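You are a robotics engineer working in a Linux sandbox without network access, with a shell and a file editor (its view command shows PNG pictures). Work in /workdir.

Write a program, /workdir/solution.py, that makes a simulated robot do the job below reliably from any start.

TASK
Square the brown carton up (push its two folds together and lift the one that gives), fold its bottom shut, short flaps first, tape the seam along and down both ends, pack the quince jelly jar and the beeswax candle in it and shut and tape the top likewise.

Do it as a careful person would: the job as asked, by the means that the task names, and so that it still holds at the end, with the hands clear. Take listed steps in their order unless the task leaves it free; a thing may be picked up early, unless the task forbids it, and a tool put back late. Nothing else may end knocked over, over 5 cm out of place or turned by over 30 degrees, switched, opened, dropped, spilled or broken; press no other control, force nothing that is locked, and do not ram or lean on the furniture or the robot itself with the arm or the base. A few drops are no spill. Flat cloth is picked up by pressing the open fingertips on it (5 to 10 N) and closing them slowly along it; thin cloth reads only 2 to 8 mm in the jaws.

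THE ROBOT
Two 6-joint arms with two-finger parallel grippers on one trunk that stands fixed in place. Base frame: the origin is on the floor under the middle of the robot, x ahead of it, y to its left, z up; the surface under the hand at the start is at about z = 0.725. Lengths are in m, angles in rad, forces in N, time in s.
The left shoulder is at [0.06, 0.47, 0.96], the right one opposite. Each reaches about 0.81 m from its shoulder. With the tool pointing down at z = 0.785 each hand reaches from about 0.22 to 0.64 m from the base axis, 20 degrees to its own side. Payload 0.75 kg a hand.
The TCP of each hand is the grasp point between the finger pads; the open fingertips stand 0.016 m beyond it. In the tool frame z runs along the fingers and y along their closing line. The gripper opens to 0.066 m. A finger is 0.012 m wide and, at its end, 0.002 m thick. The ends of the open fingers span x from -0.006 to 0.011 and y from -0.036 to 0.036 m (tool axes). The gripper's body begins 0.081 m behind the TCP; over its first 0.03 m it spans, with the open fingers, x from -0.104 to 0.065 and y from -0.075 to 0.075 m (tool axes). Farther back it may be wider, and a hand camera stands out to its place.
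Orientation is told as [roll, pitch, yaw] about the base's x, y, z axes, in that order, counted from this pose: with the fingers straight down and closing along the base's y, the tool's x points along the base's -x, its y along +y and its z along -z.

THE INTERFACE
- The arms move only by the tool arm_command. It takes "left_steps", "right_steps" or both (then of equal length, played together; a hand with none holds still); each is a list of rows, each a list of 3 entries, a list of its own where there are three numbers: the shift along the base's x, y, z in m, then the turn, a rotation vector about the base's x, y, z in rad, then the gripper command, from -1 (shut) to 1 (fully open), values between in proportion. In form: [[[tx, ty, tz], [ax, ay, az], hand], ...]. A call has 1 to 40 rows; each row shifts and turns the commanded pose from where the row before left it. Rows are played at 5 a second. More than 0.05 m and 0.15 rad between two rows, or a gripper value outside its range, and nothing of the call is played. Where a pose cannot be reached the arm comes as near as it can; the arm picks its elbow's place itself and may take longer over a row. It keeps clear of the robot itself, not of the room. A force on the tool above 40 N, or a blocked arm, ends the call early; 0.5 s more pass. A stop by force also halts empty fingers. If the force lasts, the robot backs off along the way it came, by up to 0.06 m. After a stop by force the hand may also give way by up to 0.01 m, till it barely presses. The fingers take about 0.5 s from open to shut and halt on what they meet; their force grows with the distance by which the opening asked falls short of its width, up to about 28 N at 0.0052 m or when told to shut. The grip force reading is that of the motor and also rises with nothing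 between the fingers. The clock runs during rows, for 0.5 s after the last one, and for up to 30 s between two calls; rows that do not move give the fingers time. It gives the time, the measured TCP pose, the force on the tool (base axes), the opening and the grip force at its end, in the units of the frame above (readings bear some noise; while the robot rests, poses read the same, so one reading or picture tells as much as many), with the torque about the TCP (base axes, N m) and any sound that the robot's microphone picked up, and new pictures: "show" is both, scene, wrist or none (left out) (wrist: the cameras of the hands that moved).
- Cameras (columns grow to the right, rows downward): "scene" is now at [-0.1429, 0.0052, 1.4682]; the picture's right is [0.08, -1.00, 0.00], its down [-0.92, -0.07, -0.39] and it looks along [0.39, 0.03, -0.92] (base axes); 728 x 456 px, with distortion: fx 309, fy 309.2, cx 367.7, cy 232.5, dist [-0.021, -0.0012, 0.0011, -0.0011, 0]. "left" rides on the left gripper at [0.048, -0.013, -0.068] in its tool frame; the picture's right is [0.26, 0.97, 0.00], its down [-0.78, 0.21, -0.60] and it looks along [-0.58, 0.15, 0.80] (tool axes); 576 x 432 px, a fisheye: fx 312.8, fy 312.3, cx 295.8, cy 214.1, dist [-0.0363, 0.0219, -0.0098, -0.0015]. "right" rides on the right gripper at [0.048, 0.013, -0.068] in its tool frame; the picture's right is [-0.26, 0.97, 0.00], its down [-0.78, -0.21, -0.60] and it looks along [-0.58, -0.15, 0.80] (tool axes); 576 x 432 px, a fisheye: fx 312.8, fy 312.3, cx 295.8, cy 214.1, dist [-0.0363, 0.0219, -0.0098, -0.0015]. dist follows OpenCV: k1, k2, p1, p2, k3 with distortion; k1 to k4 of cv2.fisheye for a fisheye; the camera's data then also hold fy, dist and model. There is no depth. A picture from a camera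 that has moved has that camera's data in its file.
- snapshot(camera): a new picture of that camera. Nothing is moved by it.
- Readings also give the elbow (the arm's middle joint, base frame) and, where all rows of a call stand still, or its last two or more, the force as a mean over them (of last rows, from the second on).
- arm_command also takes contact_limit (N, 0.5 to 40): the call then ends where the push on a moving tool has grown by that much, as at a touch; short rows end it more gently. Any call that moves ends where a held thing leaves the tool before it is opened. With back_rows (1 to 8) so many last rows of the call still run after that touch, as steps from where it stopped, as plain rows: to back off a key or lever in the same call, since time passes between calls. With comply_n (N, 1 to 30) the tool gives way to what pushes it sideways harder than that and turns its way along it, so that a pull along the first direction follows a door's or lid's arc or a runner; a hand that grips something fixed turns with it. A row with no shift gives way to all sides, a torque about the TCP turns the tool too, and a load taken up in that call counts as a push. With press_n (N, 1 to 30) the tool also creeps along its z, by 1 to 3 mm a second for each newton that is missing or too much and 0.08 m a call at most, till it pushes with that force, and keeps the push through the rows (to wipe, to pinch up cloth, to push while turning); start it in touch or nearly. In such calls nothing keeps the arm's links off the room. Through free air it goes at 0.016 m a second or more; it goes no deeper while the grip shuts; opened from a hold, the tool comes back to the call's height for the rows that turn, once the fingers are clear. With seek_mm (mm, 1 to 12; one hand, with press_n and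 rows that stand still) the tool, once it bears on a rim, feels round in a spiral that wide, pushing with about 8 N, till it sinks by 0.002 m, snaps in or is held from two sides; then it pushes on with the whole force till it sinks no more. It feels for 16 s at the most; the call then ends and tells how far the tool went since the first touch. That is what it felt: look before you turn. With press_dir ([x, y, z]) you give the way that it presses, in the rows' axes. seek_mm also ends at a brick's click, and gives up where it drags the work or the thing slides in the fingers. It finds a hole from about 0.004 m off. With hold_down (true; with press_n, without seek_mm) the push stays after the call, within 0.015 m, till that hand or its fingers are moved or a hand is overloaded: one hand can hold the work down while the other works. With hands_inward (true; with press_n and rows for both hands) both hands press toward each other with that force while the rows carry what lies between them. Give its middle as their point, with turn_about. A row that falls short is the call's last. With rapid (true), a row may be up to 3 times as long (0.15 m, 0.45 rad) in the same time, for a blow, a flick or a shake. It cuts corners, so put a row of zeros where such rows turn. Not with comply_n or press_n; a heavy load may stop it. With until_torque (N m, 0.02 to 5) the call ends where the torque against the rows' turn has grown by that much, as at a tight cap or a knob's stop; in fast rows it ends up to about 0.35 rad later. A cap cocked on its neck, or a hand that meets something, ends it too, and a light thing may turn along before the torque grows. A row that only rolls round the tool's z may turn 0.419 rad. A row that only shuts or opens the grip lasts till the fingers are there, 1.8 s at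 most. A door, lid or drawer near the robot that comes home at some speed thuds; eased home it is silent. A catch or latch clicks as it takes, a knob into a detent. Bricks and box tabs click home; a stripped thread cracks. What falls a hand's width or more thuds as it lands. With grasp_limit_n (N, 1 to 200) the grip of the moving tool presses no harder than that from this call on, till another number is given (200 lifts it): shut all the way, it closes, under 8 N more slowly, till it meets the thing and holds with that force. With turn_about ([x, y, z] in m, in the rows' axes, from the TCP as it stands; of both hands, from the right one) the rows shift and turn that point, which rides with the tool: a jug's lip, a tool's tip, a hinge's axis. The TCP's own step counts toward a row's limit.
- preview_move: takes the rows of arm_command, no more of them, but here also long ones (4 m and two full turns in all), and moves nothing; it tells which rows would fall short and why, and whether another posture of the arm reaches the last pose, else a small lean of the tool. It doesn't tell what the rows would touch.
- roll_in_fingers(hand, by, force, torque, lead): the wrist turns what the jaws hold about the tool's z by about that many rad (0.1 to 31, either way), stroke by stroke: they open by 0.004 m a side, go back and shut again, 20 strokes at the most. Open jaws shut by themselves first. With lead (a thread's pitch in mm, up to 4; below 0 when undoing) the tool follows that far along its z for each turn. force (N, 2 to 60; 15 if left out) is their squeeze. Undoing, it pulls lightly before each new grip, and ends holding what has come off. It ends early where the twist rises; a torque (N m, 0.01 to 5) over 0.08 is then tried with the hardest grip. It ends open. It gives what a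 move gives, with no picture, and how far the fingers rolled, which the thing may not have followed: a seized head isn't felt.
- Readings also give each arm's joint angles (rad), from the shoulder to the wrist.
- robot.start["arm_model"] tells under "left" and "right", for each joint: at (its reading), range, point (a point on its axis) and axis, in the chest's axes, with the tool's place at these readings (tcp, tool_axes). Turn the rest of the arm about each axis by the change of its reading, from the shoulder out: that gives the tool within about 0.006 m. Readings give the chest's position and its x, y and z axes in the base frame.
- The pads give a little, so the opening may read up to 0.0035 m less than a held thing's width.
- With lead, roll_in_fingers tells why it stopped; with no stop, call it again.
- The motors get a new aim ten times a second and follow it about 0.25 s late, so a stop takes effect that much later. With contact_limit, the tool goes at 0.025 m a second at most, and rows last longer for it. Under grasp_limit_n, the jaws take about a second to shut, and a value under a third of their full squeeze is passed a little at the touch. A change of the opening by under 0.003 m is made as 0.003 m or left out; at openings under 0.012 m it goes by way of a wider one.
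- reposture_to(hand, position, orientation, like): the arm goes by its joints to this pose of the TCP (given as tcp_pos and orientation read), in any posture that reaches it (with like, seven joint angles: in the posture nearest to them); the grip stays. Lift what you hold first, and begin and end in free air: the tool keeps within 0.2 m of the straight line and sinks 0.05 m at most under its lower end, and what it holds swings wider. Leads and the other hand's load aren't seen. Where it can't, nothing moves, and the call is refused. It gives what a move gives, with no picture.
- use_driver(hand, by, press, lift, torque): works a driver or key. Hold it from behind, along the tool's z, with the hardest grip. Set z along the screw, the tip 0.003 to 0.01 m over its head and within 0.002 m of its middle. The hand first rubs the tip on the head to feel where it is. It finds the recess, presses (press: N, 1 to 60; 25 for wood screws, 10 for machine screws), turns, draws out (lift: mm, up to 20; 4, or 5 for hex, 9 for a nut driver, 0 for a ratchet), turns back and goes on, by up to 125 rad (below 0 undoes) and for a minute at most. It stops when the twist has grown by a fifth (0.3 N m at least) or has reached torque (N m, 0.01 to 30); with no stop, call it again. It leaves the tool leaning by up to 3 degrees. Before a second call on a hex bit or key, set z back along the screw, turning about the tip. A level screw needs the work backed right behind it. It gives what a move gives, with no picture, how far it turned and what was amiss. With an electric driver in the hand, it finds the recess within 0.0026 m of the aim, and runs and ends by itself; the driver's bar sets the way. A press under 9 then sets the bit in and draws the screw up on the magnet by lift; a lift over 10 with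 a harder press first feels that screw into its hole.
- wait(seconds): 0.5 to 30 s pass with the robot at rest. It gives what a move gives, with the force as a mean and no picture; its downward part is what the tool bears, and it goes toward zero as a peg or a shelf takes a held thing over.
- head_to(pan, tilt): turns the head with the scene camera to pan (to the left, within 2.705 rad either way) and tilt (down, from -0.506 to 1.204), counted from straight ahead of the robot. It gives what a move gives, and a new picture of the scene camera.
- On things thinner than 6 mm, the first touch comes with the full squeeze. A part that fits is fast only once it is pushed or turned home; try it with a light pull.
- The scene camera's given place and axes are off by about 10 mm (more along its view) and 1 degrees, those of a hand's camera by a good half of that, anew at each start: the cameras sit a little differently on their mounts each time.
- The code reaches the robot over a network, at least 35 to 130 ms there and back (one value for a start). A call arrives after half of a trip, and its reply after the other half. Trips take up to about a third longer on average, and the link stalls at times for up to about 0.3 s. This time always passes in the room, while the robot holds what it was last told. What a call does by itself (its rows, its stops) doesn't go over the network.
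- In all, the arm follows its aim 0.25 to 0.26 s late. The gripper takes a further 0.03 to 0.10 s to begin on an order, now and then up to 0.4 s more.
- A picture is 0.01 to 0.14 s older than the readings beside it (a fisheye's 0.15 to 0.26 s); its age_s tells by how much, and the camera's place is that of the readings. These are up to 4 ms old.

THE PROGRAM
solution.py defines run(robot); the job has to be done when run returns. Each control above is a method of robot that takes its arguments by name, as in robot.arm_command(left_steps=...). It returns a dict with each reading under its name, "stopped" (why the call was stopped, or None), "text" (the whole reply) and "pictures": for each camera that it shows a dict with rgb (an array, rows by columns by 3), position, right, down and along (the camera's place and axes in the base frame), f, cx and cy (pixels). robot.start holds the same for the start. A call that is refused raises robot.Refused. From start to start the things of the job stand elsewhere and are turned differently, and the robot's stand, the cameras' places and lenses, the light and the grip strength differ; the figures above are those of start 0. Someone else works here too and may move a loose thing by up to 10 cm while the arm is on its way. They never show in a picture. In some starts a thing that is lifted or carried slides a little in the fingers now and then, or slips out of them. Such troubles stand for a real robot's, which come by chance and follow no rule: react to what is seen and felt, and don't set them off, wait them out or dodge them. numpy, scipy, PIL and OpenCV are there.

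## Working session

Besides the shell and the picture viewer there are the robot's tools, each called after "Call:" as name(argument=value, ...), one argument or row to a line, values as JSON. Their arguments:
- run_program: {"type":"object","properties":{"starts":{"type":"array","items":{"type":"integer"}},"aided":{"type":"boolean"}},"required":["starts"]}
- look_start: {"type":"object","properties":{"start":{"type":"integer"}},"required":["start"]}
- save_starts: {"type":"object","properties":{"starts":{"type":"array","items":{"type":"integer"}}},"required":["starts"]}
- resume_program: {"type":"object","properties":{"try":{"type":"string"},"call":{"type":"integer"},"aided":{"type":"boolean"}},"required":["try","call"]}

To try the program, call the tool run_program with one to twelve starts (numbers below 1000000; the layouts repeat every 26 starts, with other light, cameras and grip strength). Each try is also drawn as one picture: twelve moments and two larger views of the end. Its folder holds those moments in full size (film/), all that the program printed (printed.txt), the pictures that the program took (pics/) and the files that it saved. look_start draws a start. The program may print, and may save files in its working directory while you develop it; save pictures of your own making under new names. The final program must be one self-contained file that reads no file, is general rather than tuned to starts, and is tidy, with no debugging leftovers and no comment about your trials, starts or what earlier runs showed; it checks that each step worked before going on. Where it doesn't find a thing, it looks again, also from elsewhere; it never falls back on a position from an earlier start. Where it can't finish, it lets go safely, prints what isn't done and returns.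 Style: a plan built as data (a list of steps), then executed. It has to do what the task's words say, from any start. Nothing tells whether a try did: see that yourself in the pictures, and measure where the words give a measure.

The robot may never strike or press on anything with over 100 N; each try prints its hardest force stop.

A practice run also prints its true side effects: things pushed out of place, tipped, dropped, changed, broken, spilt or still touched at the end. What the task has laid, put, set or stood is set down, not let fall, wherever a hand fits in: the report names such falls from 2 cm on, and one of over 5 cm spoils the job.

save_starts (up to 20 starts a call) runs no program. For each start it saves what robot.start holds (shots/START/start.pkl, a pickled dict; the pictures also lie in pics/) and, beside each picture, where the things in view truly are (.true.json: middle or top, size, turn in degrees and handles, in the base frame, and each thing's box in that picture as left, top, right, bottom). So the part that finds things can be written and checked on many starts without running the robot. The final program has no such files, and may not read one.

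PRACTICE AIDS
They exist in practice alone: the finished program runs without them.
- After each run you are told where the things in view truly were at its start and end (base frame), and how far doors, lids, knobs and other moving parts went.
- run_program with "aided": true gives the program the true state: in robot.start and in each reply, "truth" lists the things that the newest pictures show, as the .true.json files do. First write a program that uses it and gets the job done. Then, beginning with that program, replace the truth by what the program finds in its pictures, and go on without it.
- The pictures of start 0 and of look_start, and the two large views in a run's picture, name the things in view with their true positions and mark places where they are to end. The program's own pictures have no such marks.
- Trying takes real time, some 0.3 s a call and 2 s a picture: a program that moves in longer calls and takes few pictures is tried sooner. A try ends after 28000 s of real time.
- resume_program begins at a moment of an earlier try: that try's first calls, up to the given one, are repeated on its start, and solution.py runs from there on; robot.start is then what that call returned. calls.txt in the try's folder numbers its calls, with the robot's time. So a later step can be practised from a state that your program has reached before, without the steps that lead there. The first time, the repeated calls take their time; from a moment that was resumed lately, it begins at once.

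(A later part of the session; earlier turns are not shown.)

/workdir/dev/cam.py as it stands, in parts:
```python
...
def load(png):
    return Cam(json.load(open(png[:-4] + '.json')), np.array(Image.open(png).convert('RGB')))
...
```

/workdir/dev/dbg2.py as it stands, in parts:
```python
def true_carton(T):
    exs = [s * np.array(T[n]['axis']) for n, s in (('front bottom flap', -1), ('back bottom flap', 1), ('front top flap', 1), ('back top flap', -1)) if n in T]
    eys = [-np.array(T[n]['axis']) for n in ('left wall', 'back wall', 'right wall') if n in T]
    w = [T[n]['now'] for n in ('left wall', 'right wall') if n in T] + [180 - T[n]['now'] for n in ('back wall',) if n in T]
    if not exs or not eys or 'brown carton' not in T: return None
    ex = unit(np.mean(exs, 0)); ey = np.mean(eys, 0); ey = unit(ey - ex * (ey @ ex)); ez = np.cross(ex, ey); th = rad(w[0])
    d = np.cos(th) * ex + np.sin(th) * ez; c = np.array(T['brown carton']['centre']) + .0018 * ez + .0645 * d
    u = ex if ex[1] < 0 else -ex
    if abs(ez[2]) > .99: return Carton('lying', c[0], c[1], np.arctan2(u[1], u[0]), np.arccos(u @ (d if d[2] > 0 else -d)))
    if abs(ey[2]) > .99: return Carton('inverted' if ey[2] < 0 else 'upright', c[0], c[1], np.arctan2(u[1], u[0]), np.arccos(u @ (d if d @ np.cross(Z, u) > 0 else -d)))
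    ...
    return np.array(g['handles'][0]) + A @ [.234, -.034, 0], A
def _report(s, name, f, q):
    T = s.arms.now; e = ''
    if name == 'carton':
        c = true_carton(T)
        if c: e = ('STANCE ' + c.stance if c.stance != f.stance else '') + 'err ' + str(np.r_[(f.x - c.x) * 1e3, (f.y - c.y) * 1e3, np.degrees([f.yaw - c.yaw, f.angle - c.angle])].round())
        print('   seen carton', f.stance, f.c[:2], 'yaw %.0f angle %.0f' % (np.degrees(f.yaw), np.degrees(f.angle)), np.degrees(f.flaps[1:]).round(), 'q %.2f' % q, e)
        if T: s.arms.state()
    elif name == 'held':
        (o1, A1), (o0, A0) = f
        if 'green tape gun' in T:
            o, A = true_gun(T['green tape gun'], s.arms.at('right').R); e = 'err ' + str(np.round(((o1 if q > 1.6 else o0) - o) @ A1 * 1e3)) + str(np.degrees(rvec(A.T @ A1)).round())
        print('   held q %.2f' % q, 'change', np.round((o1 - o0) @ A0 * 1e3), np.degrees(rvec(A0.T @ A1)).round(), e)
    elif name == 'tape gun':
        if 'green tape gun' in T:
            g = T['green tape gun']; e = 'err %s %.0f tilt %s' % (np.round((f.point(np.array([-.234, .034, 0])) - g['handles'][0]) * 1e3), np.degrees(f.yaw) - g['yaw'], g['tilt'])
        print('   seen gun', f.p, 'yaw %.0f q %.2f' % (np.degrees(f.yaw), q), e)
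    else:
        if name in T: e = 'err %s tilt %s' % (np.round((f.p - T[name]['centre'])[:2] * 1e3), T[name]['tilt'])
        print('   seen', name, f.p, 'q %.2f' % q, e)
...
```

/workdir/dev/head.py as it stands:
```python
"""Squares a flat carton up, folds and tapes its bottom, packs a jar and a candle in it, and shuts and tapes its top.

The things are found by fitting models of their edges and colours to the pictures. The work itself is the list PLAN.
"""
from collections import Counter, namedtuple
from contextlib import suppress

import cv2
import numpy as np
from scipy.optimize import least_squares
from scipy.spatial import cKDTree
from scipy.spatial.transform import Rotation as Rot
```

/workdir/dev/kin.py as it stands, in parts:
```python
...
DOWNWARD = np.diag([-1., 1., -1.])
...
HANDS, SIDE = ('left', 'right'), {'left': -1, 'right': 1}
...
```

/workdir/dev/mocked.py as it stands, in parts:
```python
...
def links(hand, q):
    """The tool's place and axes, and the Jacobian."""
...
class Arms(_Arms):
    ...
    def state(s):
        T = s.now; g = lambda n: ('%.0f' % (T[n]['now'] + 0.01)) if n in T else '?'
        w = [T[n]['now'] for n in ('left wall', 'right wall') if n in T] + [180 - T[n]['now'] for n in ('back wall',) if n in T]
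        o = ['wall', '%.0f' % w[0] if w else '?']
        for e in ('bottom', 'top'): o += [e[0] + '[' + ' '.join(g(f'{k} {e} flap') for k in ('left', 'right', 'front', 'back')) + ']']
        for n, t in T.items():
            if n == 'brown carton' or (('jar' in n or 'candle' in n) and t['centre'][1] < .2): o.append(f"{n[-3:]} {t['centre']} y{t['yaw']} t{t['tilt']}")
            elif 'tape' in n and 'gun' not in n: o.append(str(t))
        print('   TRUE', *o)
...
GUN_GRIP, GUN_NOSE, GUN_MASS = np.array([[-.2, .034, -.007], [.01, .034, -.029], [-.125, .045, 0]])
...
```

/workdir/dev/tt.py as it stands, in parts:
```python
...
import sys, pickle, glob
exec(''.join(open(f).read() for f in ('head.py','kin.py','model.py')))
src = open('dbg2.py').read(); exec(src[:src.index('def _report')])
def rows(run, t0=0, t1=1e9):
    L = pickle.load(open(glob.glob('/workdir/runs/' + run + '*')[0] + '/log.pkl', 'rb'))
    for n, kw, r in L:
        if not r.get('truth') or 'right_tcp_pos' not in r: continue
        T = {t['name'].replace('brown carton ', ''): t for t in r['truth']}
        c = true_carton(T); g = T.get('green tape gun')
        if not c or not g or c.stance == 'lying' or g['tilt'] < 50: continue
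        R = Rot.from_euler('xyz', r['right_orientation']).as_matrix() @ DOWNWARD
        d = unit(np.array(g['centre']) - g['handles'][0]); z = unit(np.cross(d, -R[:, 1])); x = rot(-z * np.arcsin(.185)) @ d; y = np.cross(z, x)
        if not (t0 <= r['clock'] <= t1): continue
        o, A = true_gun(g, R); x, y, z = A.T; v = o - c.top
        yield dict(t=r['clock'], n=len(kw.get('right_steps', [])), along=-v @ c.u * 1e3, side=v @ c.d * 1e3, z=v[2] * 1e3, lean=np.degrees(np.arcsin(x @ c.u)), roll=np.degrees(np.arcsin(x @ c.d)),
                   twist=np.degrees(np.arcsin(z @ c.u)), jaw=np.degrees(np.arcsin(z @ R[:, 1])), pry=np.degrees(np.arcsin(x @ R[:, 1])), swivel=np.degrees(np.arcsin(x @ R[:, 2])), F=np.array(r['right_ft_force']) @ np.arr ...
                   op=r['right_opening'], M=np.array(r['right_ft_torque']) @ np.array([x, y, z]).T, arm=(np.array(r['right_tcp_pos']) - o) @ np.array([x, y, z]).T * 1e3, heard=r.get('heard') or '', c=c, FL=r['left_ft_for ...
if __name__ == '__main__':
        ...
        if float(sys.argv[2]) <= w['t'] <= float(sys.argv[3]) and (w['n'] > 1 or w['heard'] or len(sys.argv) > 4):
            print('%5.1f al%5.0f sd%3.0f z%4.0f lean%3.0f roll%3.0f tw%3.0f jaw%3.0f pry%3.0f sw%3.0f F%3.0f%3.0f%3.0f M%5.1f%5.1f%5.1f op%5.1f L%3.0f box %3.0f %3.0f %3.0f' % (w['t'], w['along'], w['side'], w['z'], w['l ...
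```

```bash
cd /workdir/dev; cat > tc.py <<'E'
"""python3 tc.py RUN t0 t1 : true carton and read fingertips in its frame"""
import sys, pickle, glob
exec(''.join(open(f).read() for f in ('head.py','kin.py','model.py')))
src = open('dbg2.py').read(); exec(src[:src.index('def _report')])
L = pickle.load(open(glob.glob('/workdir/runs/' + sys.argv[1] + '*')[0] + '/log.pkl', 'rb'))
for n, kw, r in L:
    if not r.get('truth') or 'right_tcp_pos' not in r or not float(sys.argv[2]) <= r['clock'] <= float(sys.argv[3]): continue
    T = {t['name'].replace('brown carton ', ''): t for t in r['truth']}; c = true_carton(T)
    e = 'top' if c and c.stance == 'upright' else 'bottom'
    fl = ' '.join('%3.0f' % T[f'{k} {e} flap']['now'] if f'{k} {e} flap' in T else '  ?' for k in ('left', 'right', 'front', 'back'))
    if not c: print(r['clock'], 'tilted', T.get('brown carton', {}).get('tilt'), fl); continue
    o = '%5.1f box %3.0f %3.0f %3.0f %3.0f t%d [%s]' % (r['clock'], c.x * 1e3, c.y * 1e3, np.degrees(c.yaw), np.degrees(c.angle), T['brown carton']['tilt'], fl)
    A = np.array([c.u, np.cross(c.t, c.u), c.t])
    for h in HANDS:
        R = Rot.from_euler('xyz', r[h + '_orientation']).as_matrix() @ DOWNWARD
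        o += ' %s %4.0f%4.0f%4.0f F%3.0f%3.0f%3.0f' % (h[0].upper(), *A @ (r[h + '_tcp_pos'] + .016 * R[:, 2] - c.top) * 1e3, *A @ r[h + '_ft_force'])
    print(o, r.get('heard') or '', (r.get('stopped') or '')[:30])
E
python3 tc.py 087_start21 205 252; python3 tc.py 087_start4 238 275
```

```text
207.9 box 395 -66 -40  87 t90 [119 119  -2  -2] L    6 109  82 F -5 -1  0 R   -7-114  88 F  0  0  2  
209.7 box 395 -66 -40  87 t90 [119 119  -2  -2] L    4  88   9 F -6 -1 -0 R   -5 -89  46 F -0 -3 -0  
210.5 box 395 -66 -40  87 t90 [119 119  -2  -2] L    4  87   8 F  4  0 -0 R   -5 -89  46 F  1 -2 -1  
211.3 box 395 -66 -40  87 t90 [119 119  -2  -2] L    3  84   8 F  0  1 -1 R   -5 -89  46 F -1 -2  0  
212.2 box 395 -66 -40  87 t90 [119 119  -2  -2] L    4  84  11 F  1  0 -1 R   -5 -89  46 F -0 -3 -0  
213.4 box 392 -69 -40  87 t90 [117 117   5  -2] L    3  76  13 F  6  3  1 R   -5 -68  49 F -0 -5  2  
214.6 box 393 -68 -40  87 t91 [117 117  18  -2] L    3  76  12 F  3  8  0 R   -5 -58  48 F -0-10  2  
215.6 box 393 -68 -40  87 t91 [117 117  29  -2] L    3  77  13 F  4  7 -1 R   -4 -50  45 F -0-10  4  
216.6 box 393 -68 -40  87 t91 [117 117  41  -2] L    3  77  13 F  1  7  0 R   -4 -42  39 F  0-10  3  
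217.6 box 393 -68 -40  87 t90 [117 117  55  -2] L    3  77  13 F -3  8  0 R   -4 -35  32 F  0-11  3  
218.7 box 393 -68 -40  87 t90 [117 116  69  -1] L    3  77  13 F -1  6  0 R   -3 -27  24 F  0 -8  5  
219.9 box 393 -68 -40  87 t90 [115 115  84  -1] L    3  76  14 F  5  5  0 R   -2 -20  14 F  0 -5  4  
222.0 box 395 -66 -40  87 t90 [115 115  91  -1] L    4  77  13 F  6  2 -1 R   -2 -17   7 F -0 -5 20  
223.8 box 395 -66 -40  87 t90 [115 114  91  -1] L    1  84  40 F -0 -0 -1 R   -2 -17   7 F  1 -2 21  
224.6 box 395 -66 -40  87 t90 [115 114  91  -1] L    5  85  49 F  7 -0  1 R   -2 -17   7 F  1 -2 21  
225.4 box 395 -66 -40  87 t90 [115 114  91  -1] L    4  85  46 F  7  1 -0 R   -2 -17   7 F -0 -2 20  
226.6 box 395 -66 -40  87 t90 [115 114  91   1] L    5  76  48 F  6  3  1 R   -2 -17   7 F -0 -4 23  
227.9 box 394 -66 -40  87 t90 [115 114  91   8] L    5  72  51 F -2  7  1 R   -1 -17   7 F -0 -8 21  
228.9 box 394 -66 -40  87 t90 [115 114  91  12] L    6  69  51 F -3  9  2 R   -1 -17   7 F  1-11 23  
229.9 box 394 -66 -40  87 t90 [115 114  91  15] L    5  68  51 F -4 10  2 R   -1 -17   7 F -1-11 23  
230.9 box 393 -68 -40  87 t90 [115 114  91  33] L    5  58  49 F -3 11  1 R   -1 -14   7 F -0-10 20  
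232.2 box 393 -67 -40  87 t90 [115 114  91  50] L    6  51  43 F  8  9  4 R   -0 -14   7 F -0-11 21  
233.2 box 393 -67 -40  87 t90 [115 114  91  54] L    5  48  41 F -2  9  4 R   -1 -14   7 F  0 -8 22  
234.2 box 393 -68 -40  87 t90 [115 114  91  79] L   -2  22  33 F  2  5  6 R   -1 -13   7 F -1 -6 19  
235.6 box 394 -67 -40  87 t90 [116 114  91  77] L   -9  -7  30 F -6  2 21 R   -1 -14   7 F -0 -3 19  
237.8 box 394 -67 -40  87 t90 [117 114  91  80] L   -5  -5  28 F -7  0 23 R   -1 -14   7 F  1 -1 17  
241.4 box 394 -67 -40  87 t90 [117 114  91  80] L   -4  -5  28 F -7 -0 22 R   -0 -14   7 F  1 -2 18  
244.3 box 423 -38 -43  87 t90 [104 104  54  45] L    0  45  92 F  2  0 -1 R   -1-127  91 F -0  3 -1  
245.1 box 423 -38 -43  87 t90 [104 104  54  45] L    0  45  93 F  5  1 -0 R   -1-128  91 F  0  4 -0  
249.7 box 423 -38 -43  87 t90 [104 104  54  45] L -363 285  88 F  2  1 -0 R  205-329  77 F  2  3  1  
239.5 box 389 -52 -37  87 t90 [114 115  -2  -2] L    6 109  85 F -5 -1 -1 R   -4-112  89 F  0 -0  1  
241.3 box 389 -52 -37  87 t90 [114 115  -2  -2] L    4  85  11 F -5 -1 -0 R   -4 -87  47 F -1 -1  1  
242.1 box 389 -52 -37  87 t90 [114 115  -2  -2] L    4  85  14 F -2  1 -0 R   -4 -87  47 F -0 -1 -0  
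243.2 box 388 -53 -37  87 t90 [114 114   0  -1] L    2  66   8 F  4  1 -1 R   -3 -69  52 F -1 -3 -1  
244.4 box 389 -53 -37  87 t90 [112 112  12   3] L    1  65   7 F  6  5 -0 R   -3 -58  51 F -1 -8  0  
245.4 box 389 -52 -37  87 t90 [112 112  23   3] L    2  64   7 F  4  5 -2 R   -3 -50  46 F -1 -8  3  
246.4 box 389 -52 -37  87 t90 [112 112  37   4] L    2  64   8 F  0  4 -2 R   -3 -40  40 F -1 -8  4  
247.4 box 389 -52 -37  87 t90 [112 112  51   4] L    2  64  12 F  1  4  0 R   -3 -31  32 F -1 -7  4  
248.3 box 389 -52 -37  87 t90 [112 111  65   4] L    2  64  12 F -0  3 -1 R   -2 -25  23 F -1 -5  6  
250.5 box 390 -51 -37  87 t90 [111 111  91   2] L    3  65  12 F  1 -0  0 R   -2 -20   2 F -1 -1 17  
252.3 box 390 -51 -37  87 t90 [111 111  91   2] L    2  83  35 F  5  0 -1 R   -2 -20   2 F -1 -0 17  
253.1 box 390 -51 -37  87 t90 [111 111  91   2] L    4  83  45 F  2 -1 -2 R   -2 -20   2 F -1 -0 18  
254.3 box 390 -51 -37  87 t90 [111 111  91   2] L    4  63  48 F  6  0 -1 R   -2 -20   2 F -0 -2 19  
255.7 box 390 -52 -37  87 t90 [111 111  91  11] L    3  53  48 F -1  4  0 R   -3 -19   2 F -1 -6 16  
256.9 box 390 -52 -37  87 t90 [111 111  91  17] L    4  47  46 F -4  7  1 R   -3 -20   2 F -2 -6 18  
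257.9 box 390 -52 -37  87 t90 [111 111  91  31] L    3  35  37 F  0  5  3 R   -3 -19   2 F -0 -6 18  
259.1 box 390 -51 -37  87 t90 [111 111  91  45] L    3  24  29 F  4  3  4 R   -2 -20   2 F -1 -4 16  
260.3 box 390 -51 -37  87 t90 [111 111  91  55] L    3  18  21 F -2  3  5 R   -2 -20   2 F -0 -3 18  
262.2 box 390 -51 -37  87 t90 [111 110  91  88] L   -1  11  -7 F  2 -1  5 R   -2 -20   2 F -1 -1 17  
265.8 box 390 -51 -37  87 t90 [111 110  91  89] L   -1  11  -8 F  1 -1  5 R   -2 -20   2 F -0 -1 18  
268.6 box 389 -53 -37  87 t90 [110 110  54  50] L    8  84  88 F  1  0 -2 R   -4 -87  92 F -1  2 -0  
269.4 box 389 -53 -37  87 t90 [110 110  54  50] L    8  85  89 F  1 -0 -2 R   -4 -87  92 F -0  3 -1  
273.6 box 389 -53 -37  87 t90 [110 110  54  50] L -312 353  84 F  1  1  1 R  187-317  77 F  2  2 -0  
```

```bash
cd /workdir/dev; python3 - <<'E'
s=open('tt.py').read()
s=s.replace("op=r['right_opening'], M=","op=r['right_opening'], felt=felt(r, o, A, c), M=").replace("def rows(","""def felt(r, o, A, c):
    q = np.delete(r['right_joint angles'], 2); p, R, J = links('right', q)
    w = np.r_[r['right_ft_force'], r['right_ft_torque']] + 4.4 * np.r_[Z, np.cross(o + A @ GUN_MASS - p, Z)]
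    sig = np.array([.3, 3, 2, .26, .5, .08]); out = []
    for n in (c.u, Z):
        a = J.T @ np.r_[n, np.cross(o - p, n)] / sig; out.append(a @ (J.T @ w / sig) / (a @ a))
    return out + [J.T @ w]
def rows(""")
s=s.replace("F%3.0f%3.0f%3.0f M%5.1f%5.1f%5.1f","Fu%5.1f Fz%5.1f").replace("*w['F'], *w['M'],","*w['felt'][:2],")
open('tt.py','w').write(s)
E
python3 - <<'E'
import sys; sys.argv=['x']
from tt import *
np.set_printoptions(precision=2,suppress=True,linewidth=200)
for run in ('087_start21','087_start2','087_start4','087_start9','086_start1','082_start5'):
    R=list(rows(run))
    for name,sel in (('far air',lambda w: w['along']<-122 and w['z']<40 and abs(w['side'])<40),('seam air',lambda w: abs(w['along'])<100 and 19<w['z']<40 and w['lean']<25 and abs(w['side'])<40),('near air',lambda w: (w['along']>126 or w['z']>20) and w['lean']>45)):
        F=np.array([w['felt'][:2] for w in R if sel(w)]); T=np.array([w['felt'][2] for w in R if sel(w)])
        print(run,name,len(F),'mean',F.mean(0),'sd',F.std(0),'tau sd',T.std(0), 'mean',T.mean(0))
E
python3 tt.py 087_start9 262 392 | cut -c1-110,127-
```

```text
087_start21 far air 22 mean [-0.16  0.58] sd [0.3  0.67] tau sd [0.37 0.49 1.05 0.11 0.87 0.02] mean [0.   0.08 0.04 0.06 0.03 0.05]
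087_start21 seam air 45 mean [-0.21 -0.9 ] sd [0.7 2.7] tau sd [0.3  0.86 1.02 0.29 0.58 0.18] mean [-0.06 -0.15  0.28  0.11  0.27  0.07]
087_start21 near air 43 mean [-0.23 -0.32] sd [1.06 0.34] tau sd [0.91 0.54 0.68 0.19 0.95 0.02] mean [ 0.09 -0.11 -0.07  0.06 -0.05  0.04]
087_start2 far air 23 mean [0.05 0.16] sd [0.49 0.86] tau sd [0.48 0.43 0.85 0.08 0.79 0.02] mean [-0.09  0.01 -0.11 -0.01 -0.09  0.01]
087_start2 seam air 39 mean [-0.17 -0.24] sd [0.29 3.24] tau sd [0.31 0.58 1.14 0.1  0.71 0.03] mean [ 0.03  0.28 -0.03  0.09 -0.12  0.04]
087_start2 near air 47 mean [-0.1  -0.38] sd [0.84 0.33] tau sd [0.79 0.66 0.51 0.2  0.71 0.03] mean [-0.06  0.16  0.13  0.12  0.02  0.04]
087_start4 far air 10 mean [0.02 1.03] sd [0.52 1.36] tau sd [0.51 0.84 1.18 0.08 0.69 0.04] mean [ 0.02 -0.35 -0.4   0.01 -0.06  0.04]
087_start4 seam air 15 mean [ 0.05 -0.07] sd [0.23 2.25] tau sd [0.27 0.35 0.97 0.07 0.63 0.02] mean [-0.1  -0.14 -0.01  0.01  0.06  0.01]
087_start4 near air 63 mean [-0.09 -0.11] sd [0.81 0.22] tau sd [0.7  0.59 0.54 0.18 0.67 0.02] mean [ 0.02 -0.1  -0.1  -0.01 -0.02  0.02]
087_start9 far air 11 mean [-0.29  0.53] sd [0.36 0.54] tau sd [0.43 0.37 0.75 0.11 0.52 0.03] mean [ 0.16 -0.4   0.03  0.08  0.24  0.04]
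087_start9 seam air 32 mean [-0.27 -0.71] sd [0.26 1.8 ] tau sd [0.34 0.55 0.76 0.08 0.41 0.02] mean [ 0.13  0.25  0.09  0.1  -0.01  0.04]
087_start9 near air 35 mean [ 0.27 -0.41] sd [0.54 0.25] tau sd [0.48 0.58 0.36 0.15 0.44 0.02] mean [-0.41 -0.24  0.23  0.11  0.35  0.05]
086_start1 far air 16 mean [0.02 0.04] sd [0.39 0.3 ] tau sd [0.48 0.57 0.67 0.07 0.47 0.02] mean [-0.06 -0.21 -0.04  0.01  0.07  0.  ]
086_start1 seam air 29 mean [ 0.05 -0.13] sd [0.32 1.25] tau sd [0.42 0.59 0.67 0.09 0.35 0.03] mean [-0.03  0.16  0.25  0.01  0.11 -0.01]
086_start1 near air 29 mean [0.59 0.2 ] sd [0.57 0.23] tau sd [0.54 0.57 0.41 0.17 0.47 0.03] mean [-0.41 -0.34  0.25  0.01  0.48 -0.04]
082_start5 far air 0 mean nan sd nan tau sd nan mean nan
082_start5 seam air 10 mean [0.06 0.13] sd [0.16 1.43] tau sd [0.28 0.44 0.75 0.04 0.42 0.02] mean [-0.06  0.22  0.07  0.01 -0.01 -0.01]
082_start5 near air 13 mean [0.52 0.17] sd [0.66 0.22] tau sd [0.57 0.77 0.4  0.16 0.47 0.03] mean [-0.38 -0.01  0.25  0.03  0.21 -0.04]
263.5 al -122 sd 10 z -32 lean -9 roll -0 tw -0 jaw  0 pry -0 sw 38 Fu -0.2 Fz  1.3 op 21.6 L 11 box 397 -55 -
265.9 al -116 sd 12 z -48 lean -5 roll -0 tw -1 jaw  1 pry -6 sw 39 Fu  4.3 Fz -8.2 op 22.1 L 14 box 397 -55 -
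266.9 al -115 sd 11 z -49 lean -3 roll  0 tw  1 jaw -1 pry -8 sw 38 Fu  5.2 Fz-10.3 op 22.7 L 14 box 397 -55 -
267.8 al -116 sd 10 z -49 lean -1 roll  0 tw  1 jaw -2 pry -8 sw 38 Fu  5.2 Fz-10.9 op 22.7 L 14 box 397 -55 -
270.1 al -117 sd  4 z -44 lean -6 roll -1 tw  7 jaw -6 pry -9 sw 37 Fu  5.1 Fz-12.6 op 23.2 L 13 box 397 -54 -
271.3 al -116 sd  6 z -37 lean -7 roll -1 tw  4 jaw -3 pry -9 sw 37 Fu  5.8 Fz-12.6 op 23.2 L 13 box 397 -54 -
272.4 al -116 sd  6 z -32 lean -7 roll -1 tw  5 jaw -3 pry -9 sw 37 Fu  5.4 Fz-12.5 op 23.2 L 13 box 397 -54 -
273.6 al -117 sd  8 z -25 lean -6 roll -1 tw  3 jaw -2 pry-10 sw 37 Fu  5.5 Fz-12.5 op 23.2 L 14 box 397 -54 -
274.7 al -116 sd  5 z -16 lean -7 roll -1 tw  5 jaw -4 pry -9 sw 37 Fu  5.4 Fz-11.7 op 23.2 L 15 box 397 -54 -
275.9 al -115 sd  7 z  -8 lean -7 roll -1 tw  3 jaw -2 pry -9 sw 37 Fu  5.2 Fz-12.1 op 23.2 L 14 box 397 -54 -
277.1 al -114 sd  8 z  -1 lean -7 roll -1 tw  2 jaw -2 pry -9 sw 37 Fu  5.1 Fz-11.5 op 23.2 L 14 box 397 -54 -
278.8 al -123 sd 24 z   5 lean-11 roll  4 tw  0 jaw -2 pry -4 sw 43 Fu -0.7 Fz -0.1 op 21.9 L 11 box 397 -54 -
279.8 al -122 sd 26 z  27 lean-12 roll  4 tw -2 jaw -0 pry -4 sw 43 Fu -0.5 Fz -0.0 op 21.9 L 11 box 397 -54 -
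282.1 al  -76 sd 25 z  27 lean  9 roll  5 tw  2 jaw -1 pry -3 sw 43 Fu -0.1 Fz  1.8 op 21.6 L 10 box 397 -54 -
283.5 al  -92 sd 10 z  34 lean 13 roll  1 tw -1 jaw  0 pry -3 sw 43 Fu -0.1 Fz -2.7 op 21.6 L 11 box 397 -54 -
287.4 al  -89 sd  4 z  14 lean 12 roll  1 tw  2 jaw -2 pry -3 sw 43 Fu  0.0 Fz  8.2 op 21.6 L  8 box 397 -54 -
289.9 al  -90 sd  4 z  14 lean 14 roll  1 tw  1 jaw -1 pry -3 sw 43 Fu  1.0 Fz  9.0 op 21.6 L  9 box 397 -54 -
291.0 al  -83 sd  2 z  14 lean 14 roll  1 tw  1 jaw -1 pry -2 sw 43 Fu  1.3 Fz 11.0 op 21.6 L  8 box 397 -54 -
292.2 al  -76 sd  4 z  14 lean 15 roll  1 tw -0 jaw  0 pry -3 sw 43 Fu  1.7 Fz 10.8 op 21.6 L 10 box 397 -54 -
293.3 al  -67 sd  2 z  14 lean 14 roll  1 tw  1 jaw -1 pry -3 sw 43 Fu  0.9 Fz  9.9 op 21.6 L  8 box 397 -54 -
294.5 al  -61 sd  1 z  14 lean 15 roll  1 tw -0 jaw  0 pry -3 sw 43 Fu  0.9 Fz 10.4 op 21.6 L  9 box 397 -54 -
295.7 al  -52 sd  0 z  14 lean 14 roll  1 tw  1 jaw -1 pry -2 sw 43 Fu  1.4 Fz 10.1 op 21.6 L  9 box 397 -54 -
296.8 al  -44 sd  1 z  14 lean 14 roll  1 tw  1 jaw -1 pry -3 sw 43 Fu  1.3 Fz 10.1 op 21.6 L  8 box 397 -54 -
298.1 al  -37 sd  1 z  14 lean 14 roll  1 tw  1 jaw -1 pry -3 sw 43 Fu  1.5 Fz 10.4 op 21.6 L  8 box 397 -54 -
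299.9 al  -39 sd  4 z  34 lean 14 roll  2 tw  3 jaw -3 pry -3 sw 43 Fu -0.6 Fz -2.7 op 21.6 L 10 box 397 -54 -
318.8 al  -46 sd -4 z  14 lean 15 roll  0 tw  1 jaw -2 pry -2 sw 43 Fu  0.7 Fz  7.6 op 21.6 L  0 box 397 -51 -
321.2 al  -46 sd -4 z  14 lean 17 roll  1 tw  0 jaw -1 pry -2 sw 43 Fu  1.5 Fz 11.3 op 21.6 L  0 box 397 -51 -
322.4 al  -42 sd -7 z  13 lean 17 roll  1 tw  1 jaw -1 pry -2 sw 43 Fu  1.7 Fz 11.6 op 21.6 L -1 box 397 -51 -
323.6 al  -34 sd -8 z  13 lean 17 roll  1 tw  2 jaw -3 pry -2 sw 43 Fu  1.7 Fz 10.8 op 21.6 L -0 box 397 -51 -
324.7 al  -26 sd -8 z  13 lean 17 roll  1 tw  1 jaw -2 pry -2 sw 43 Fu  1.8 Fz 10.8 op 21.6 L  1 box 397 -51 -
326.0 al  -13 sd-10 z  14 lean 16 roll  1 tw  2 jaw -2 pry -2 sw 43 Fu  0.8 Fz  4.8 op 21.6 L  0 box 397 -51 -
327.2 al  -10 sd -8 z  13 lean 17 roll  1 tw  1 jaw -2 pry -3 sw 43 Fu  1.7 Fz  9.1 op 21.6 L  0 box 397 -51 -
328.3 al   -4 sd -5 z  14 lean 17 roll  1 tw  1 jaw -1 pry -2 sw 43 Fu  1.5 Fz  9.2 op 21.6 L -0 box 397 -51 -
329.5 al    6 sd -3 z  13 lean 17 roll  1 tw -1 jaw  1 pry -2 sw 43 Fu  1.7 Fz 10.5 op 21.6 L  0 box 397 -51 -
330.7 al   14 sd -4 z  13 lean 17 roll  1 tw  0 jaw -0 pry -2 sw 43 Fu  1.5 Fz  9.6 op 21.6 L  1 box 397 -51 -
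331.8 al   21 sd -6 z  14 lean 17 roll  1 tw  1 jaw -1 pry -2 sw 43 Fu  1.9 Fz 10.0 op 21.6 L -1 box 397 -51 -
333.0 al   28 sd -4 z  14 lean 18 roll  1 tw  0 jaw -0 pry -3 sw 43 Fu  1.8 Fz  9.9 op 21.6 L -1 box 397 -51 -
334.1 al   36 sd -5 z  14 lean 17 roll  1 tw  1 jaw -1 pry -2 sw 43 Fu  1.9 Fz 10.8 op 21.6 L  1 box 397 -51 -
335.3 al   44 sd -6 z  14 lean 18 roll  1 tw  0 jaw  0 pry -2 sw 43 Fu  1.9 Fz 10.9 op 21.6 L  0 box 397 -51 -
336.5 al   53 sd -5 z  14 lean 18 roll  1 tw  0 jaw  0 pry -3 sw 43 Fu  1.9 Fz 10.1 op 21.6 L  0 box 397 -51 -
337.6 al   62 sd -6 z  14 lean 17 roll  1 tw  1 jaw -1 pry -2 sw 43 Fu  1.8 Fz  9.9 op 21.6 L -0 box 397 -51 -
338.8 al   70 sd -6 z  14 lean 17 roll  1 tw  1 jaw -1 pry -2 sw 43 Fu  1.8 Fz 10.3 op 21.6 L -0 box 397 -51 -
340.6 al   71 sd -7 z  28 lean 16 roll  1 tw  2 jaw -2 pry -2 sw 43 Fu -0.7 Fz -2.1 op 21.6 L  1 box 397 -51 -
344.3 al   68 sd -2 z  29 lean 54 roll  4 tw  2 jaw -1 pry -2 sw 44 Fu  0.8 Fz -0.4 op 21.6 L  0 box 397 -51 -
356.1 al   57 sd -8 z  13 lean 55 roll  1 tw -1 jaw -1 pry -2 sw 44 Fu  1.9 Fz  5.0 op 21.6 L 12 box 397 -51 -
357.1 al   56 sd -9 z  13 lean 56 roll  1 tw -1 jaw -1 pry -2 sw 43 Fu  2.0 Fz  5.9 op 21.6 L 13 box 397 -51 -
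358.6 al   60 sd -7 z  13 lean 56 roll  1 tw -1 jaw -1 pry -2 sw 44 Fu  3.3 Fz  5.0 op 21.6 L 12 box 397 -51 -
359.8 al   66 sd -7 z  12 lean 56 roll  1 tw -1 jaw -0 pry -2 sw 44 Fu  3.7 Fz  5.6 op 21.6 L 13 box 397 -51 -
360.8 al   67 sd -7 z  12 lean 57 roll  1 tw -1 jaw -0 pry -3 sw 44 Fu  3.3 Fz  5.6 op 21.6 L 14 box 397 -51 -
361.7 al   65 sd -9 z  14 lean 58 roll  1 tw -1 jaw -1 pry -4 sw 43 Fu  4.0 Fz  7.3 op 21.9 L 14 box 397 -51 -
362.7 al   65 sd -7 z  13 lean 59 roll  2 tw -0 jaw  0 pry -6 sw 44 Fu  3.8 Fz  7.6 op 21.9 L 14 box 397 -51 -
363.9 al   66 sd -8 z  13 lean 60 roll  1 tw -1 jaw  0 pry -7 sw 44 Fu  5.1 Fz  7.5 op 22.1 L 13 box 397 -51 -
365.1 al   74 sd -8 z  13 lean 60 roll  1 tw -1 jaw -0 pry -7 sw 44 Fu  4.9 Fz  7.4 op 22.7 L 15 box 397 -51 -
366.2 al   82 sd -9 z  12 lean 60 roll  1 tw -1 jaw  0 pry -7 sw 44 Fu  5.7 Fz  7.6 op 22.7 L 13 box 397 -51 -
367.2 al   88 sd-10 z  12 lean 60 roll  1 tw -1 jaw -0 pry -7 sw 44 Fu  4.9 Fz  7.1 op 22.7 L 13 box 397 -51 -
369.6 al   98 sd -5 z  23 lean 56 roll  2 tw -1 jaw  0 pry -2 sw 44 Fu -0.2 Fz -0.4 op 21.6 L 12 box 397 -51 -
371.3 al  129 sd -6 z  24 lean 55 roll  3 tw -0 jaw  0 pry -2 sw 44 Fu  0.8 Fz -0.2 op 21.6 L 12 box 397 -51 -
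372.8 al  128 sd -7 z  -4 lean 54 roll  2 tw -1 jaw  1 pry -2 sw 44 Fu  0.5 Fz  0.4 op 21.6 L 14 box 397 -51 -
375.9 al  117 sd -5 z -23 lean 48 roll -1 tw -4 jaw  3 pry  5 sw 43 Fu -5.6 Fz -3.8 op 22.7 L 12 box 397 -51 -
376.8 al  117 sd -5 z -23 lean 47 roll  0 tw -3 jaw  2 pry  6 sw 43 Fu -6.0 Fz -4.8 op 22.7 L 14 box 397 -51 -
377.8 al  118 sd -1 z -24 lean 47 roll -2 tw -5 jaw  2 pry  6 sw 43 Fu -5.0 Fz -4.1 op 22.7 L 13 box 404 -57 -
379.6 al  116 sd  4 z  -3 lean 53 roll -1 tw -5 jaw  3 pry  5 sw 43 Fu -4.5 Fz -5.0 op 22.7 L 12 box 409 -60 -
381.0 al  118 sd  5 z -11 lean 54 roll -1 tw -4 jaw  3 pry  6 sw 43 Fu -5.3 Fz -4.0 op 22.7 L 14 box 410 -62 -
382.2 al  117 sd  5 z -17 lean 54 roll -1 tw -5 jaw  3 pry  6 sw 43 Fu -4.7 Fz -3.4 op 22.7 L 13 box 410 -61 -
383.3 al  117 sd  5 z -25 lean 54 roll -1 tw -5 jaw  3 pry  6 sw 43 Fu -4.8 Fz -4.0 op 22.7 L 14 box 410 -61 -
384.5 al  117 sd  5 z -32 lean 54 roll -1 tw -5 jaw  3 pry  6 sw 43 Fu -4.8 Fz -3.1 op 22.7 L 13 box 410 -61 -
385.7 al  117 sd  4 z -42 lean 54 roll -1 tw -5 jaw  3 pry  6 sw 43 Fu -5.4 Fz -3.7 op 22.7 L 12 box 410 -61 -
387.4 al  143 sd  5 z -40 lean 53 roll -0 tw -4 jaw  2 pry  6 sw 43 Fu  0.7 Fz -0.5 op 22.7 L 14 box 410 -61 -
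392.0 al  188 sd  5 z  31 lean 23 roll -1 tw -4 jaw  3 pry  5 sw 43 Fu -0.1 Fz -0.4 op 22.7 L 14 box 410 -61 -<stdin>:8: RuntimeWarning: Mean of empty slice.
numpy/_core/_methods.py:144: RuntimeWarning: invalid value encountered in scalar divide
  ret = ret.dtype.type(ret / rcount)
numpy/_core/_methods.py:222: RuntimeWarning: Degrees of freedom <= 0 for slice
  ret = _var(a, axis=axis, dtype=dtype, out=out, ddof=ddof,
numpy/_core/_methods.py:180: RuntimeWarning: invalid value encountered in divide
  arrmean = um.true_divide(arrmean, div, out=arrmean,
numpy/_core/_methods.py:214: RuntimeWarning: invalid value encountered in scalar divide
  ret = ret.dtype.type(ret / rcount)
```

```bash
cd /workdir/dev; cat t30.py; cat t32.py; cat mock.py
```

```text
from vh import *
class FE(Eyes):
    def __init__(s, m, f): s.mount=m; s.f=f
    def scene(s, camera='scene'): return Scene(load(s.f), s.mount*(camera=='scene'))
if __name__=='__main__':
  ims=[]
  for run in ('078_start7','078_start15','075_start4','080_start15'):
    m=cal(run); P=pics(run); p=[p for p in P if p['call']=='head_to'][-1]
    e=FE(m,p['file']); t=time.time(); low,tall=e.clutter(); print(run,time.time()-t,len(low),len(tall))
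    sc=e.scene(); im=overlay(sc,np.c_[low,np.full(len(low),TABLE)],s=2); im=overlay(sc,np.c_[tall,np.full(len(tall),TABLE)],(255,0,0),im,s=2); ims.append(im[200:800,250:1200])
    for p in P:
        if p['step'] in('take_gun',):
            g,q=find_gun(Scene(load(p['file']),m)); print(p['file'][-13:-10],p['step'],p['last']['right_tcp_pos'],g.p,round(q,2))
        if p['step'] in ('straighten','look','tape_near_end','fold_long','hold_shut'):
            c=true_carton(p['truth'])
            if c is None or c.stance=='lying': continue
            print(p['file'][-13:-10],p['step'],np.degrees(c.flaps).round(),p['last']['right_tcp_pos'],p['last']['left_tcp_pos'])
            if p['step'] in('fold_long','hold_shut'):
                sc=Scene(load(p['file']),m); print('   hyp',[round(find_carton(sc,c.but(flaps=f))[1],2) for f in (CREASED,CREASED*[1,1,1,0],CREASED*[1,1,0,1],SHORT_FOLDED,SHUT)])
            else: print(FE(m,p['file']).bare_pieces(c))
  Image.fromarray(np.vstack([np.hstack(ims[:2]),np.hstack(ims[2:])])).save('/workdir/v/a.png')
from t30 import *
exec(open('truth.py').read().replace('class Eyes','class TE')); OPT={}
class B: pass
def say(tag,flat,low,tall):
    o=''
    for F in (18.5,21.5):
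        t=time.time(); p=squaring_place(flat,F,low,tall); r=squaring_room(p,cKDTree(low),cKDTree(tall))
        o+=' | %.2f %5.2f %4.0f F%.0f rim %2.0f hands %3.0f'%(p.x,p.y,np.degrees(p.yaw),strongest_push(p),r[0]*1e3,r[1]*1e3)
    print(tag,'%.2f %5.2f %4.0f'%(flat.x,flat.y,np.degrees(flat.yaw)),o,'t%.1f'%(time.time()-t))
for run in ('082_start2','082_start1','082_start5','082_start15'):
    m=cal(run); p=[p for p in pics(run) if p['call']=='head_to'][3]
    say(run,true_carton(p['truth']),*FE(m,p['file']).clutter())
for n in range(26):
    T={}
    for c in ('scene','left','right'):
        for t in json.load(open(f'../shots/{n}/pics/000_{c}.true.json'))['things']: T[t['name'].replace('brown carton ','')]=t
    b=B(); b.T=T; c=true_carton(T)
    if c is None or 'gift tray' not in T or JAR not in T or CANDLE not in T: print(n,'?'); continue
    say(n,c,*TE(b).clutter())
"""Kinematic dry run: python3 mock.py RUNDIR CALL  |  python3 mock.py shots/N"""
import sys, pickle, runpy, copy, json, os
sys.path.insert(0, '/workdir/dev')
from geo import *
GP = gun_pts()
class Mock:
    mock = True
    class Refused(Exception): pass
    def __init__(s, src, call=None):
        s.truth = {}
        if call is None:
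            st = pickle.load(open(src + '/start.pkl', 'rb'))
            for c in ('scene', 'left', 'right'):
                for t in json.load(open(f'{src}/pics/000_{c}.true.json'))['things']: s.truth[t['name']] = t
        else:
            log = pickle.load(open(src + '/log.pkl', 'rb')); st = {}
            for n, kw, r in log[:call + 1 if call >= 0 else None]:
                st.update(r)
                for t in r.get('truth') or []: s.truth[t['name']] = t
        s.st = st; st['truth'] = list(s.truth.values()); s.start = copy.deepcopy(st); s.n = 0
        if call is not None and 'RESUME' in open('/workdir/dev/mocked.py').read()[:40000]: s.fix = True
        s.pose = {h: (np.array(st[h + '_tcp_pos']), rpy2R(st[h + '_orientation'])) for h in SH}
    def reply(s): s.n += 1; s.st['stopped'] = None; s.st['text'] = ''; s.st['mock'] = True; s.st['pictures'] = {'scene': None, 'left': None, 'right': None}; r = copy.deepcopy(s.st); r['pictures'] = {c: {} for c in r['pictures']}; return r
    W = {}
    C = None
    def world(s, **kw):
        if 'carton' in kw:
            c = kw.pop('carton'); v = np.cross(c.t, c.u)
            if c.stance == 'lying': s.C = (c.c, np.column_stack([c.u, Z, c.t]), np.array([.1 + .0645 * abs(np.cos(c.angle)), .002 + .0645 * np.sin(c.angle), .1165]))
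            else:
                up = .066 * max(np.cos(c.flaps).max(), 0); lo = .725; hi = c.top[2] + up
                s.C = (np.r_[c.c[:2], (lo + hi) / 2], np.column_stack([c.u, v, Z]), np.array([.1035, .068, (hi - lo) / 2]))
        s.W.update(kw)
    def clash(s, worst):
        P = {h: arm_pts(h, joints(s.st, h), s.st[h + '_opening']) for h in SH}; d = {}
        far = {h: P[h][np.linalg.norm(P[h] - s.pose[h][0], axis=1) > .045] for h in SH}
        d['hands'] = dpts(P['left'], P['right'])
        for h in SH:
            d[h + '-board'] = dboard(P[h]); d[h + '-table'] = far[h][:, 2].min() - .725
            if s.travel and s.C: d[h + '-travel'] = dbox(P[h], *s.C)
            for n, b in s.W.items():
                if n != 'gun' and b is not None: d[h + '-' + n] = dbox(far[h], *b)
        if s.W.get('gun') is not None:
            p, R = s.pose['right']; o, G = s.W['gun']; g = p + (o + GP @ G.T) @ R.T
            d['gun-left'] = dpts(g, P['left']); d['gun-board'] = dboard(g); body = GP[:, 0] < -.03
            d['gun-table'] = g[:, 2].min() - .725
            for n, b in s.W.items():
                if n != 'gun' and b is not None: d['gun-' + n] = dbox(g[body], *b)
        for k, v in d.items(): worst[k] = min(worst.get(k, 9), v)
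    def arm_command(s, **kw):
        hs = [h for h in SH if kw.get(h + '_steps')]; bad = {}; worst = {}
        n = len(kw[hs[0] + '_steps']); assert n <= 40
        touch = 'contact_limit' in kw
        import traceback; s.travel = any(f.name == 'travel' for f in traceback.extract_stack())
        if touch: n = max(1, int(n * .55))
        for i in range(n):
            for h in hs:
                t, a, g = kw[h + '_steps'][i]; p, R = s.pose[h]; q = joints(s.st, h)
                assert np.linalg.norm(t) <= .05 and np.linalg.norm(a) <= .15 and -1 <= g <= 1, (t, a, g)
                p = p + t; R = rot(a) @ R; qs = ik(h, p, R)
                if not qs: bad[h] = ('reach', p)
                else:
                    q1 = min(qs, key=lambda x: np.abs(x - q).sum())
                    if margin(q1) < 0 or np.abs(q1 - q).max() > .6: bad[h] = ('limit/jump', np.degrees(q).round(), np.degrees(q1).round())
                    q = q1; worst[h + '-limit'] = min(worst.get(h + '-limit', 9), margin(q) / 5); worst[h + '-q5'] = min(worst.get(h + '-q5', 9), abs(q[4]) / 10)
                s.pose[h] = p, R; s.st[h + '_tcp_pos'] = np.round(p, 4).tolist(); s.st[h + '_orientation'] = R2rpy(R).tolist(); s.st[h + '_joint angles'] = np.insert(q, 2, 0).tolist()
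                s.st[h + '_opening'] = round((g + 1) * .033, 4)
            s.clash(worst)
        if bad: print('!!!!!!', bad)
        near = {k: round(float(v), 3) for k, v in worst.items() if v < float(os.environ.get('NEAR', .015)) and (k.split('-')[0] not in SH or k.split('-')[0] in hs)}
        if near:
            import traceback
            st = [f for f in traceback.extract_stack() if 'mocked' in f.filename and f.name not in ('move', 'f', 'place', 'travel', 'settle', 'shift')]
            print('   ## near', f'{st[-1].name}:{st[-1].lineno}', near)
        s.st['clock'] = round(s.st['clock'] + .5 + .2 * n, 1)
        r = s.reply()
        if touch: r['stopped'] = 'touch'
        return r
    def reposture_to(s, hand, position, orientation, like):
        s.pose[hand] = np.array(position), rpy2R(orientation); s.st[hand + '_tcp_pos'] = position; s.st[hand + '_orientation'] = orientation; s.st[hand + '_joint angles'] = like
        if margin(np.delete(like, 2)) < 0: print('!!!!! post', hand, np.degrees(like).round())
        return s.reply()
    def __getattr__(s, n): return lambda **kw: s.reply()
if __name__ == '__main__':
    runpy.run_path('/workdir/dev/mocked.py')['run'](Mock(sys.argv[1], int(sys.argv[2]) if len(sys.argv) > 2 else None))
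```

```bash
cd /workdir/dev; cat vh.py truth.py; cp -r /workdir/dev /workdir/dev_bak12
```

```text
import numpy as np, cv2, json, glob, pickle, time, sys
from PIL import Image
from scipy.optimize import least_squares
from scipy.spatial import cKDTree
np.set_printoptions(precision=3, suppress=True, linewidth=200)
import os
for _f in ['head.py', 'kin_old.py', 'kin.py', 'arms.py', 'model.py', 'job1.py'] + sorted(glob.glob('/workdir/dev/eye[0-9].py')): exec(compile(open(os.path.join('/workdir/dev', _f)).read(), _f, 'exec'))
from data import pics
def load(f):
    d = json.load(open(f[:-4] + '.json')); d['rgb'] = np.array(Image.open(f).convert('RGB')); return d
def shot(n):
    f = f'/workdir/shots/{n}/pics/000_scene.png'; T = json.load(open(f[:-4] + '.true.json')); T = T if isinstance(T, list) else T['things']
    return load(f), {x['name'].replace('brown carton ', ''): x for x in T}
def true_carton(T):
    exs = [s * np.array(T[n]['axis']) for n, s in (('front bottom flap', -1), ('back bottom flap', 1), ('front top flap', 1), ('back top flap', -1)) if n in T]
    eys = [-np.array(T[n]['axis']) for n in ('left wall', 'back wall', 'right wall') if n in T]
    w = [T[n]['now'] for n in ('left wall', 'right wall') if n in T] + [180 - T[n]['now'] for n in ('back wall',) if n in T]
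    if not exs or not eys or 'brown carton' not in T: return None
    ex = unit(np.mean(exs, 0)); ey = np.mean(eys, 0); ey = unit(ey - ex * (ey @ ex)); ez = np.cross(ex, ey); th = rad(w[0])
    d = np.cos(th) * ex + np.sin(th) * ez; c = np.array(T['brown carton']['centre']) + .0018 * ez + .0645 * d
    g = lambda n, e, df=0: rad(T[f'{n} {e} flap']['now']) if f'{n} {e} flap' in T else df
    if abs(ez[2]) > .998:
        u = ex if ex[1] < 0 else -ex; d = d if d[2] > 0 else -d
        return Carton('lying', c[0], c[1], np.arctan2(u[1], u[0]), np.arccos(u @ d), taped=g('front', 'bottom') > 1.4 or g('back', 'bottom') > 1.4)
    if abs(ey[2]) > .998:
        st = 'inverted' if ey[2] < 0 else 'upright'; e = 'bottom' if st == 'inverted' else 'top'
        u = ex if ex[1] < 0 else -ex; far = np.cross(Z, u); lo = ('front', 'back') if d @ far > 0 else ('back', 'front'); d = d if d @ far > 0 else -d
        l = [g(lo[0], e, g(lo[1], e)), g(lo[1], e, g(lo[0], e))]; s = g('left', e, g('right', e, 1.8 if max(l) > .3 else 0))
        return Carton(st, c[0], c[1], np.arctan2(u[1], u[0]), np.arccos(u @ d), [s, s] + l)
def overlay(scene, pts, col=(0, 255, 255), im=None, s=3):
    if im is None: im = cv2.resize(scene.rgb.astype(np.uint8), None, fx=s, fy=s, interpolation=cv2.INTER_CUBIC)
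    for q in scene.project(pts): cv2.circle(im, (int((q[0] + .5) * s), int((q[1] + .5) * s)), 1, col, -1)
    return im
def carton_pts(scene, c):
    m = CartonModel(c); row = np.r_[c.x, c.y, c.yaw, c.angle, c.flaps[1:]]; o, a = m.axes(row)
    return (o[0] + m.points @ a[0])[m.in_view(row, scene.place)]
_cal = {}
def cal(run):
    if run not in _cal:
        P = [load(p['file']) for p in pics(run) if p['call'] == 'head_to']; m = camera_mount(P); _cal[run] = m
    return _cal[run]
def rect_pts(c, size, yaw):
    A = Rz(rad(yaw)); g = np.array(np.meshgrid(np.linspace(-.5, .5, 30) * size[0], np.linspace(-.5, .5, 30) * size[1], [0])).reshape(3, -1).T
    return (np.array(c) + g @ A.T)[:, :2]
class Eyes:
    def __init__(s, arms): s.b = s.arms = arms; s.began = 'RESUME' in globals(); s.mount = None
    def calibrate(s): pass
    def carton(s, priors):
        if s.began: return priors[0]
        s.began = 1; return true_carton(s.b.T)
    def carton_stayed(s, *c): return True
    gun_stayed = carton_stayed
    def item_under_hand(s, *a): return True
    def bare_pieces(s, box): return 0
    def gun(s):
        g = s.b.T.get('green tape gun') or {'handles': [[.27, -.38, .754]], 'yaw': 0}
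        if 'gun' in OPT and s.b.job.gun_astray: return Spot(s.b.job.gun_home.p + [*OPT['gun'][:2], 0], rad(OPT.pop('gun')[2]))
        return Spot(np.array(g['handles'][0]) + Rz(rad(g['yaw'])) @ (GUN_MASS + [.234, -.034, 0]), rad(g['yaw']))
    def held_gun(s, roller, axes, grip, box): return roller, axes
    def item(s, name): return Spot(np.r_[s.b.T[name]['centre'][:2], TRAY])
    def clutter(s):
        T = s.b.T; gun = s.gun(); a = np.linspace(0, 2 * np.pi, 24); ring = np.c_[np.cos(a), np.sin(a)]
        l = T.get('carton leaflet') or {'centre': [.7, 0, 0], 'size': [.42, .193], 'yaw': -90}
        leaf = rect_pts(l['centre'], l['size'], l['yaw']); tray = rect_pts(T['gift tray']['centre'], T['gift tray']['size'], T['gift tray']['yaw'])
        g = np.vstack([[-.11, .058] + .055 * ring, .012 * ring, np.linspace([-.295, .045], [-.17, .045], 10), np.linspace([-.07, .09], [-.01, .026], 8)])
        tall = np.vstack([leaf, gun.point(0 * Z)[:2] + g @ Rz(gun.yaw)[:2, :2].T] + [T[n]['centre'][:2] + .025 * ring for n in ('quince jelly jar', 'beeswax candle')])
        return np.vstack([tall, tray]), tall
```

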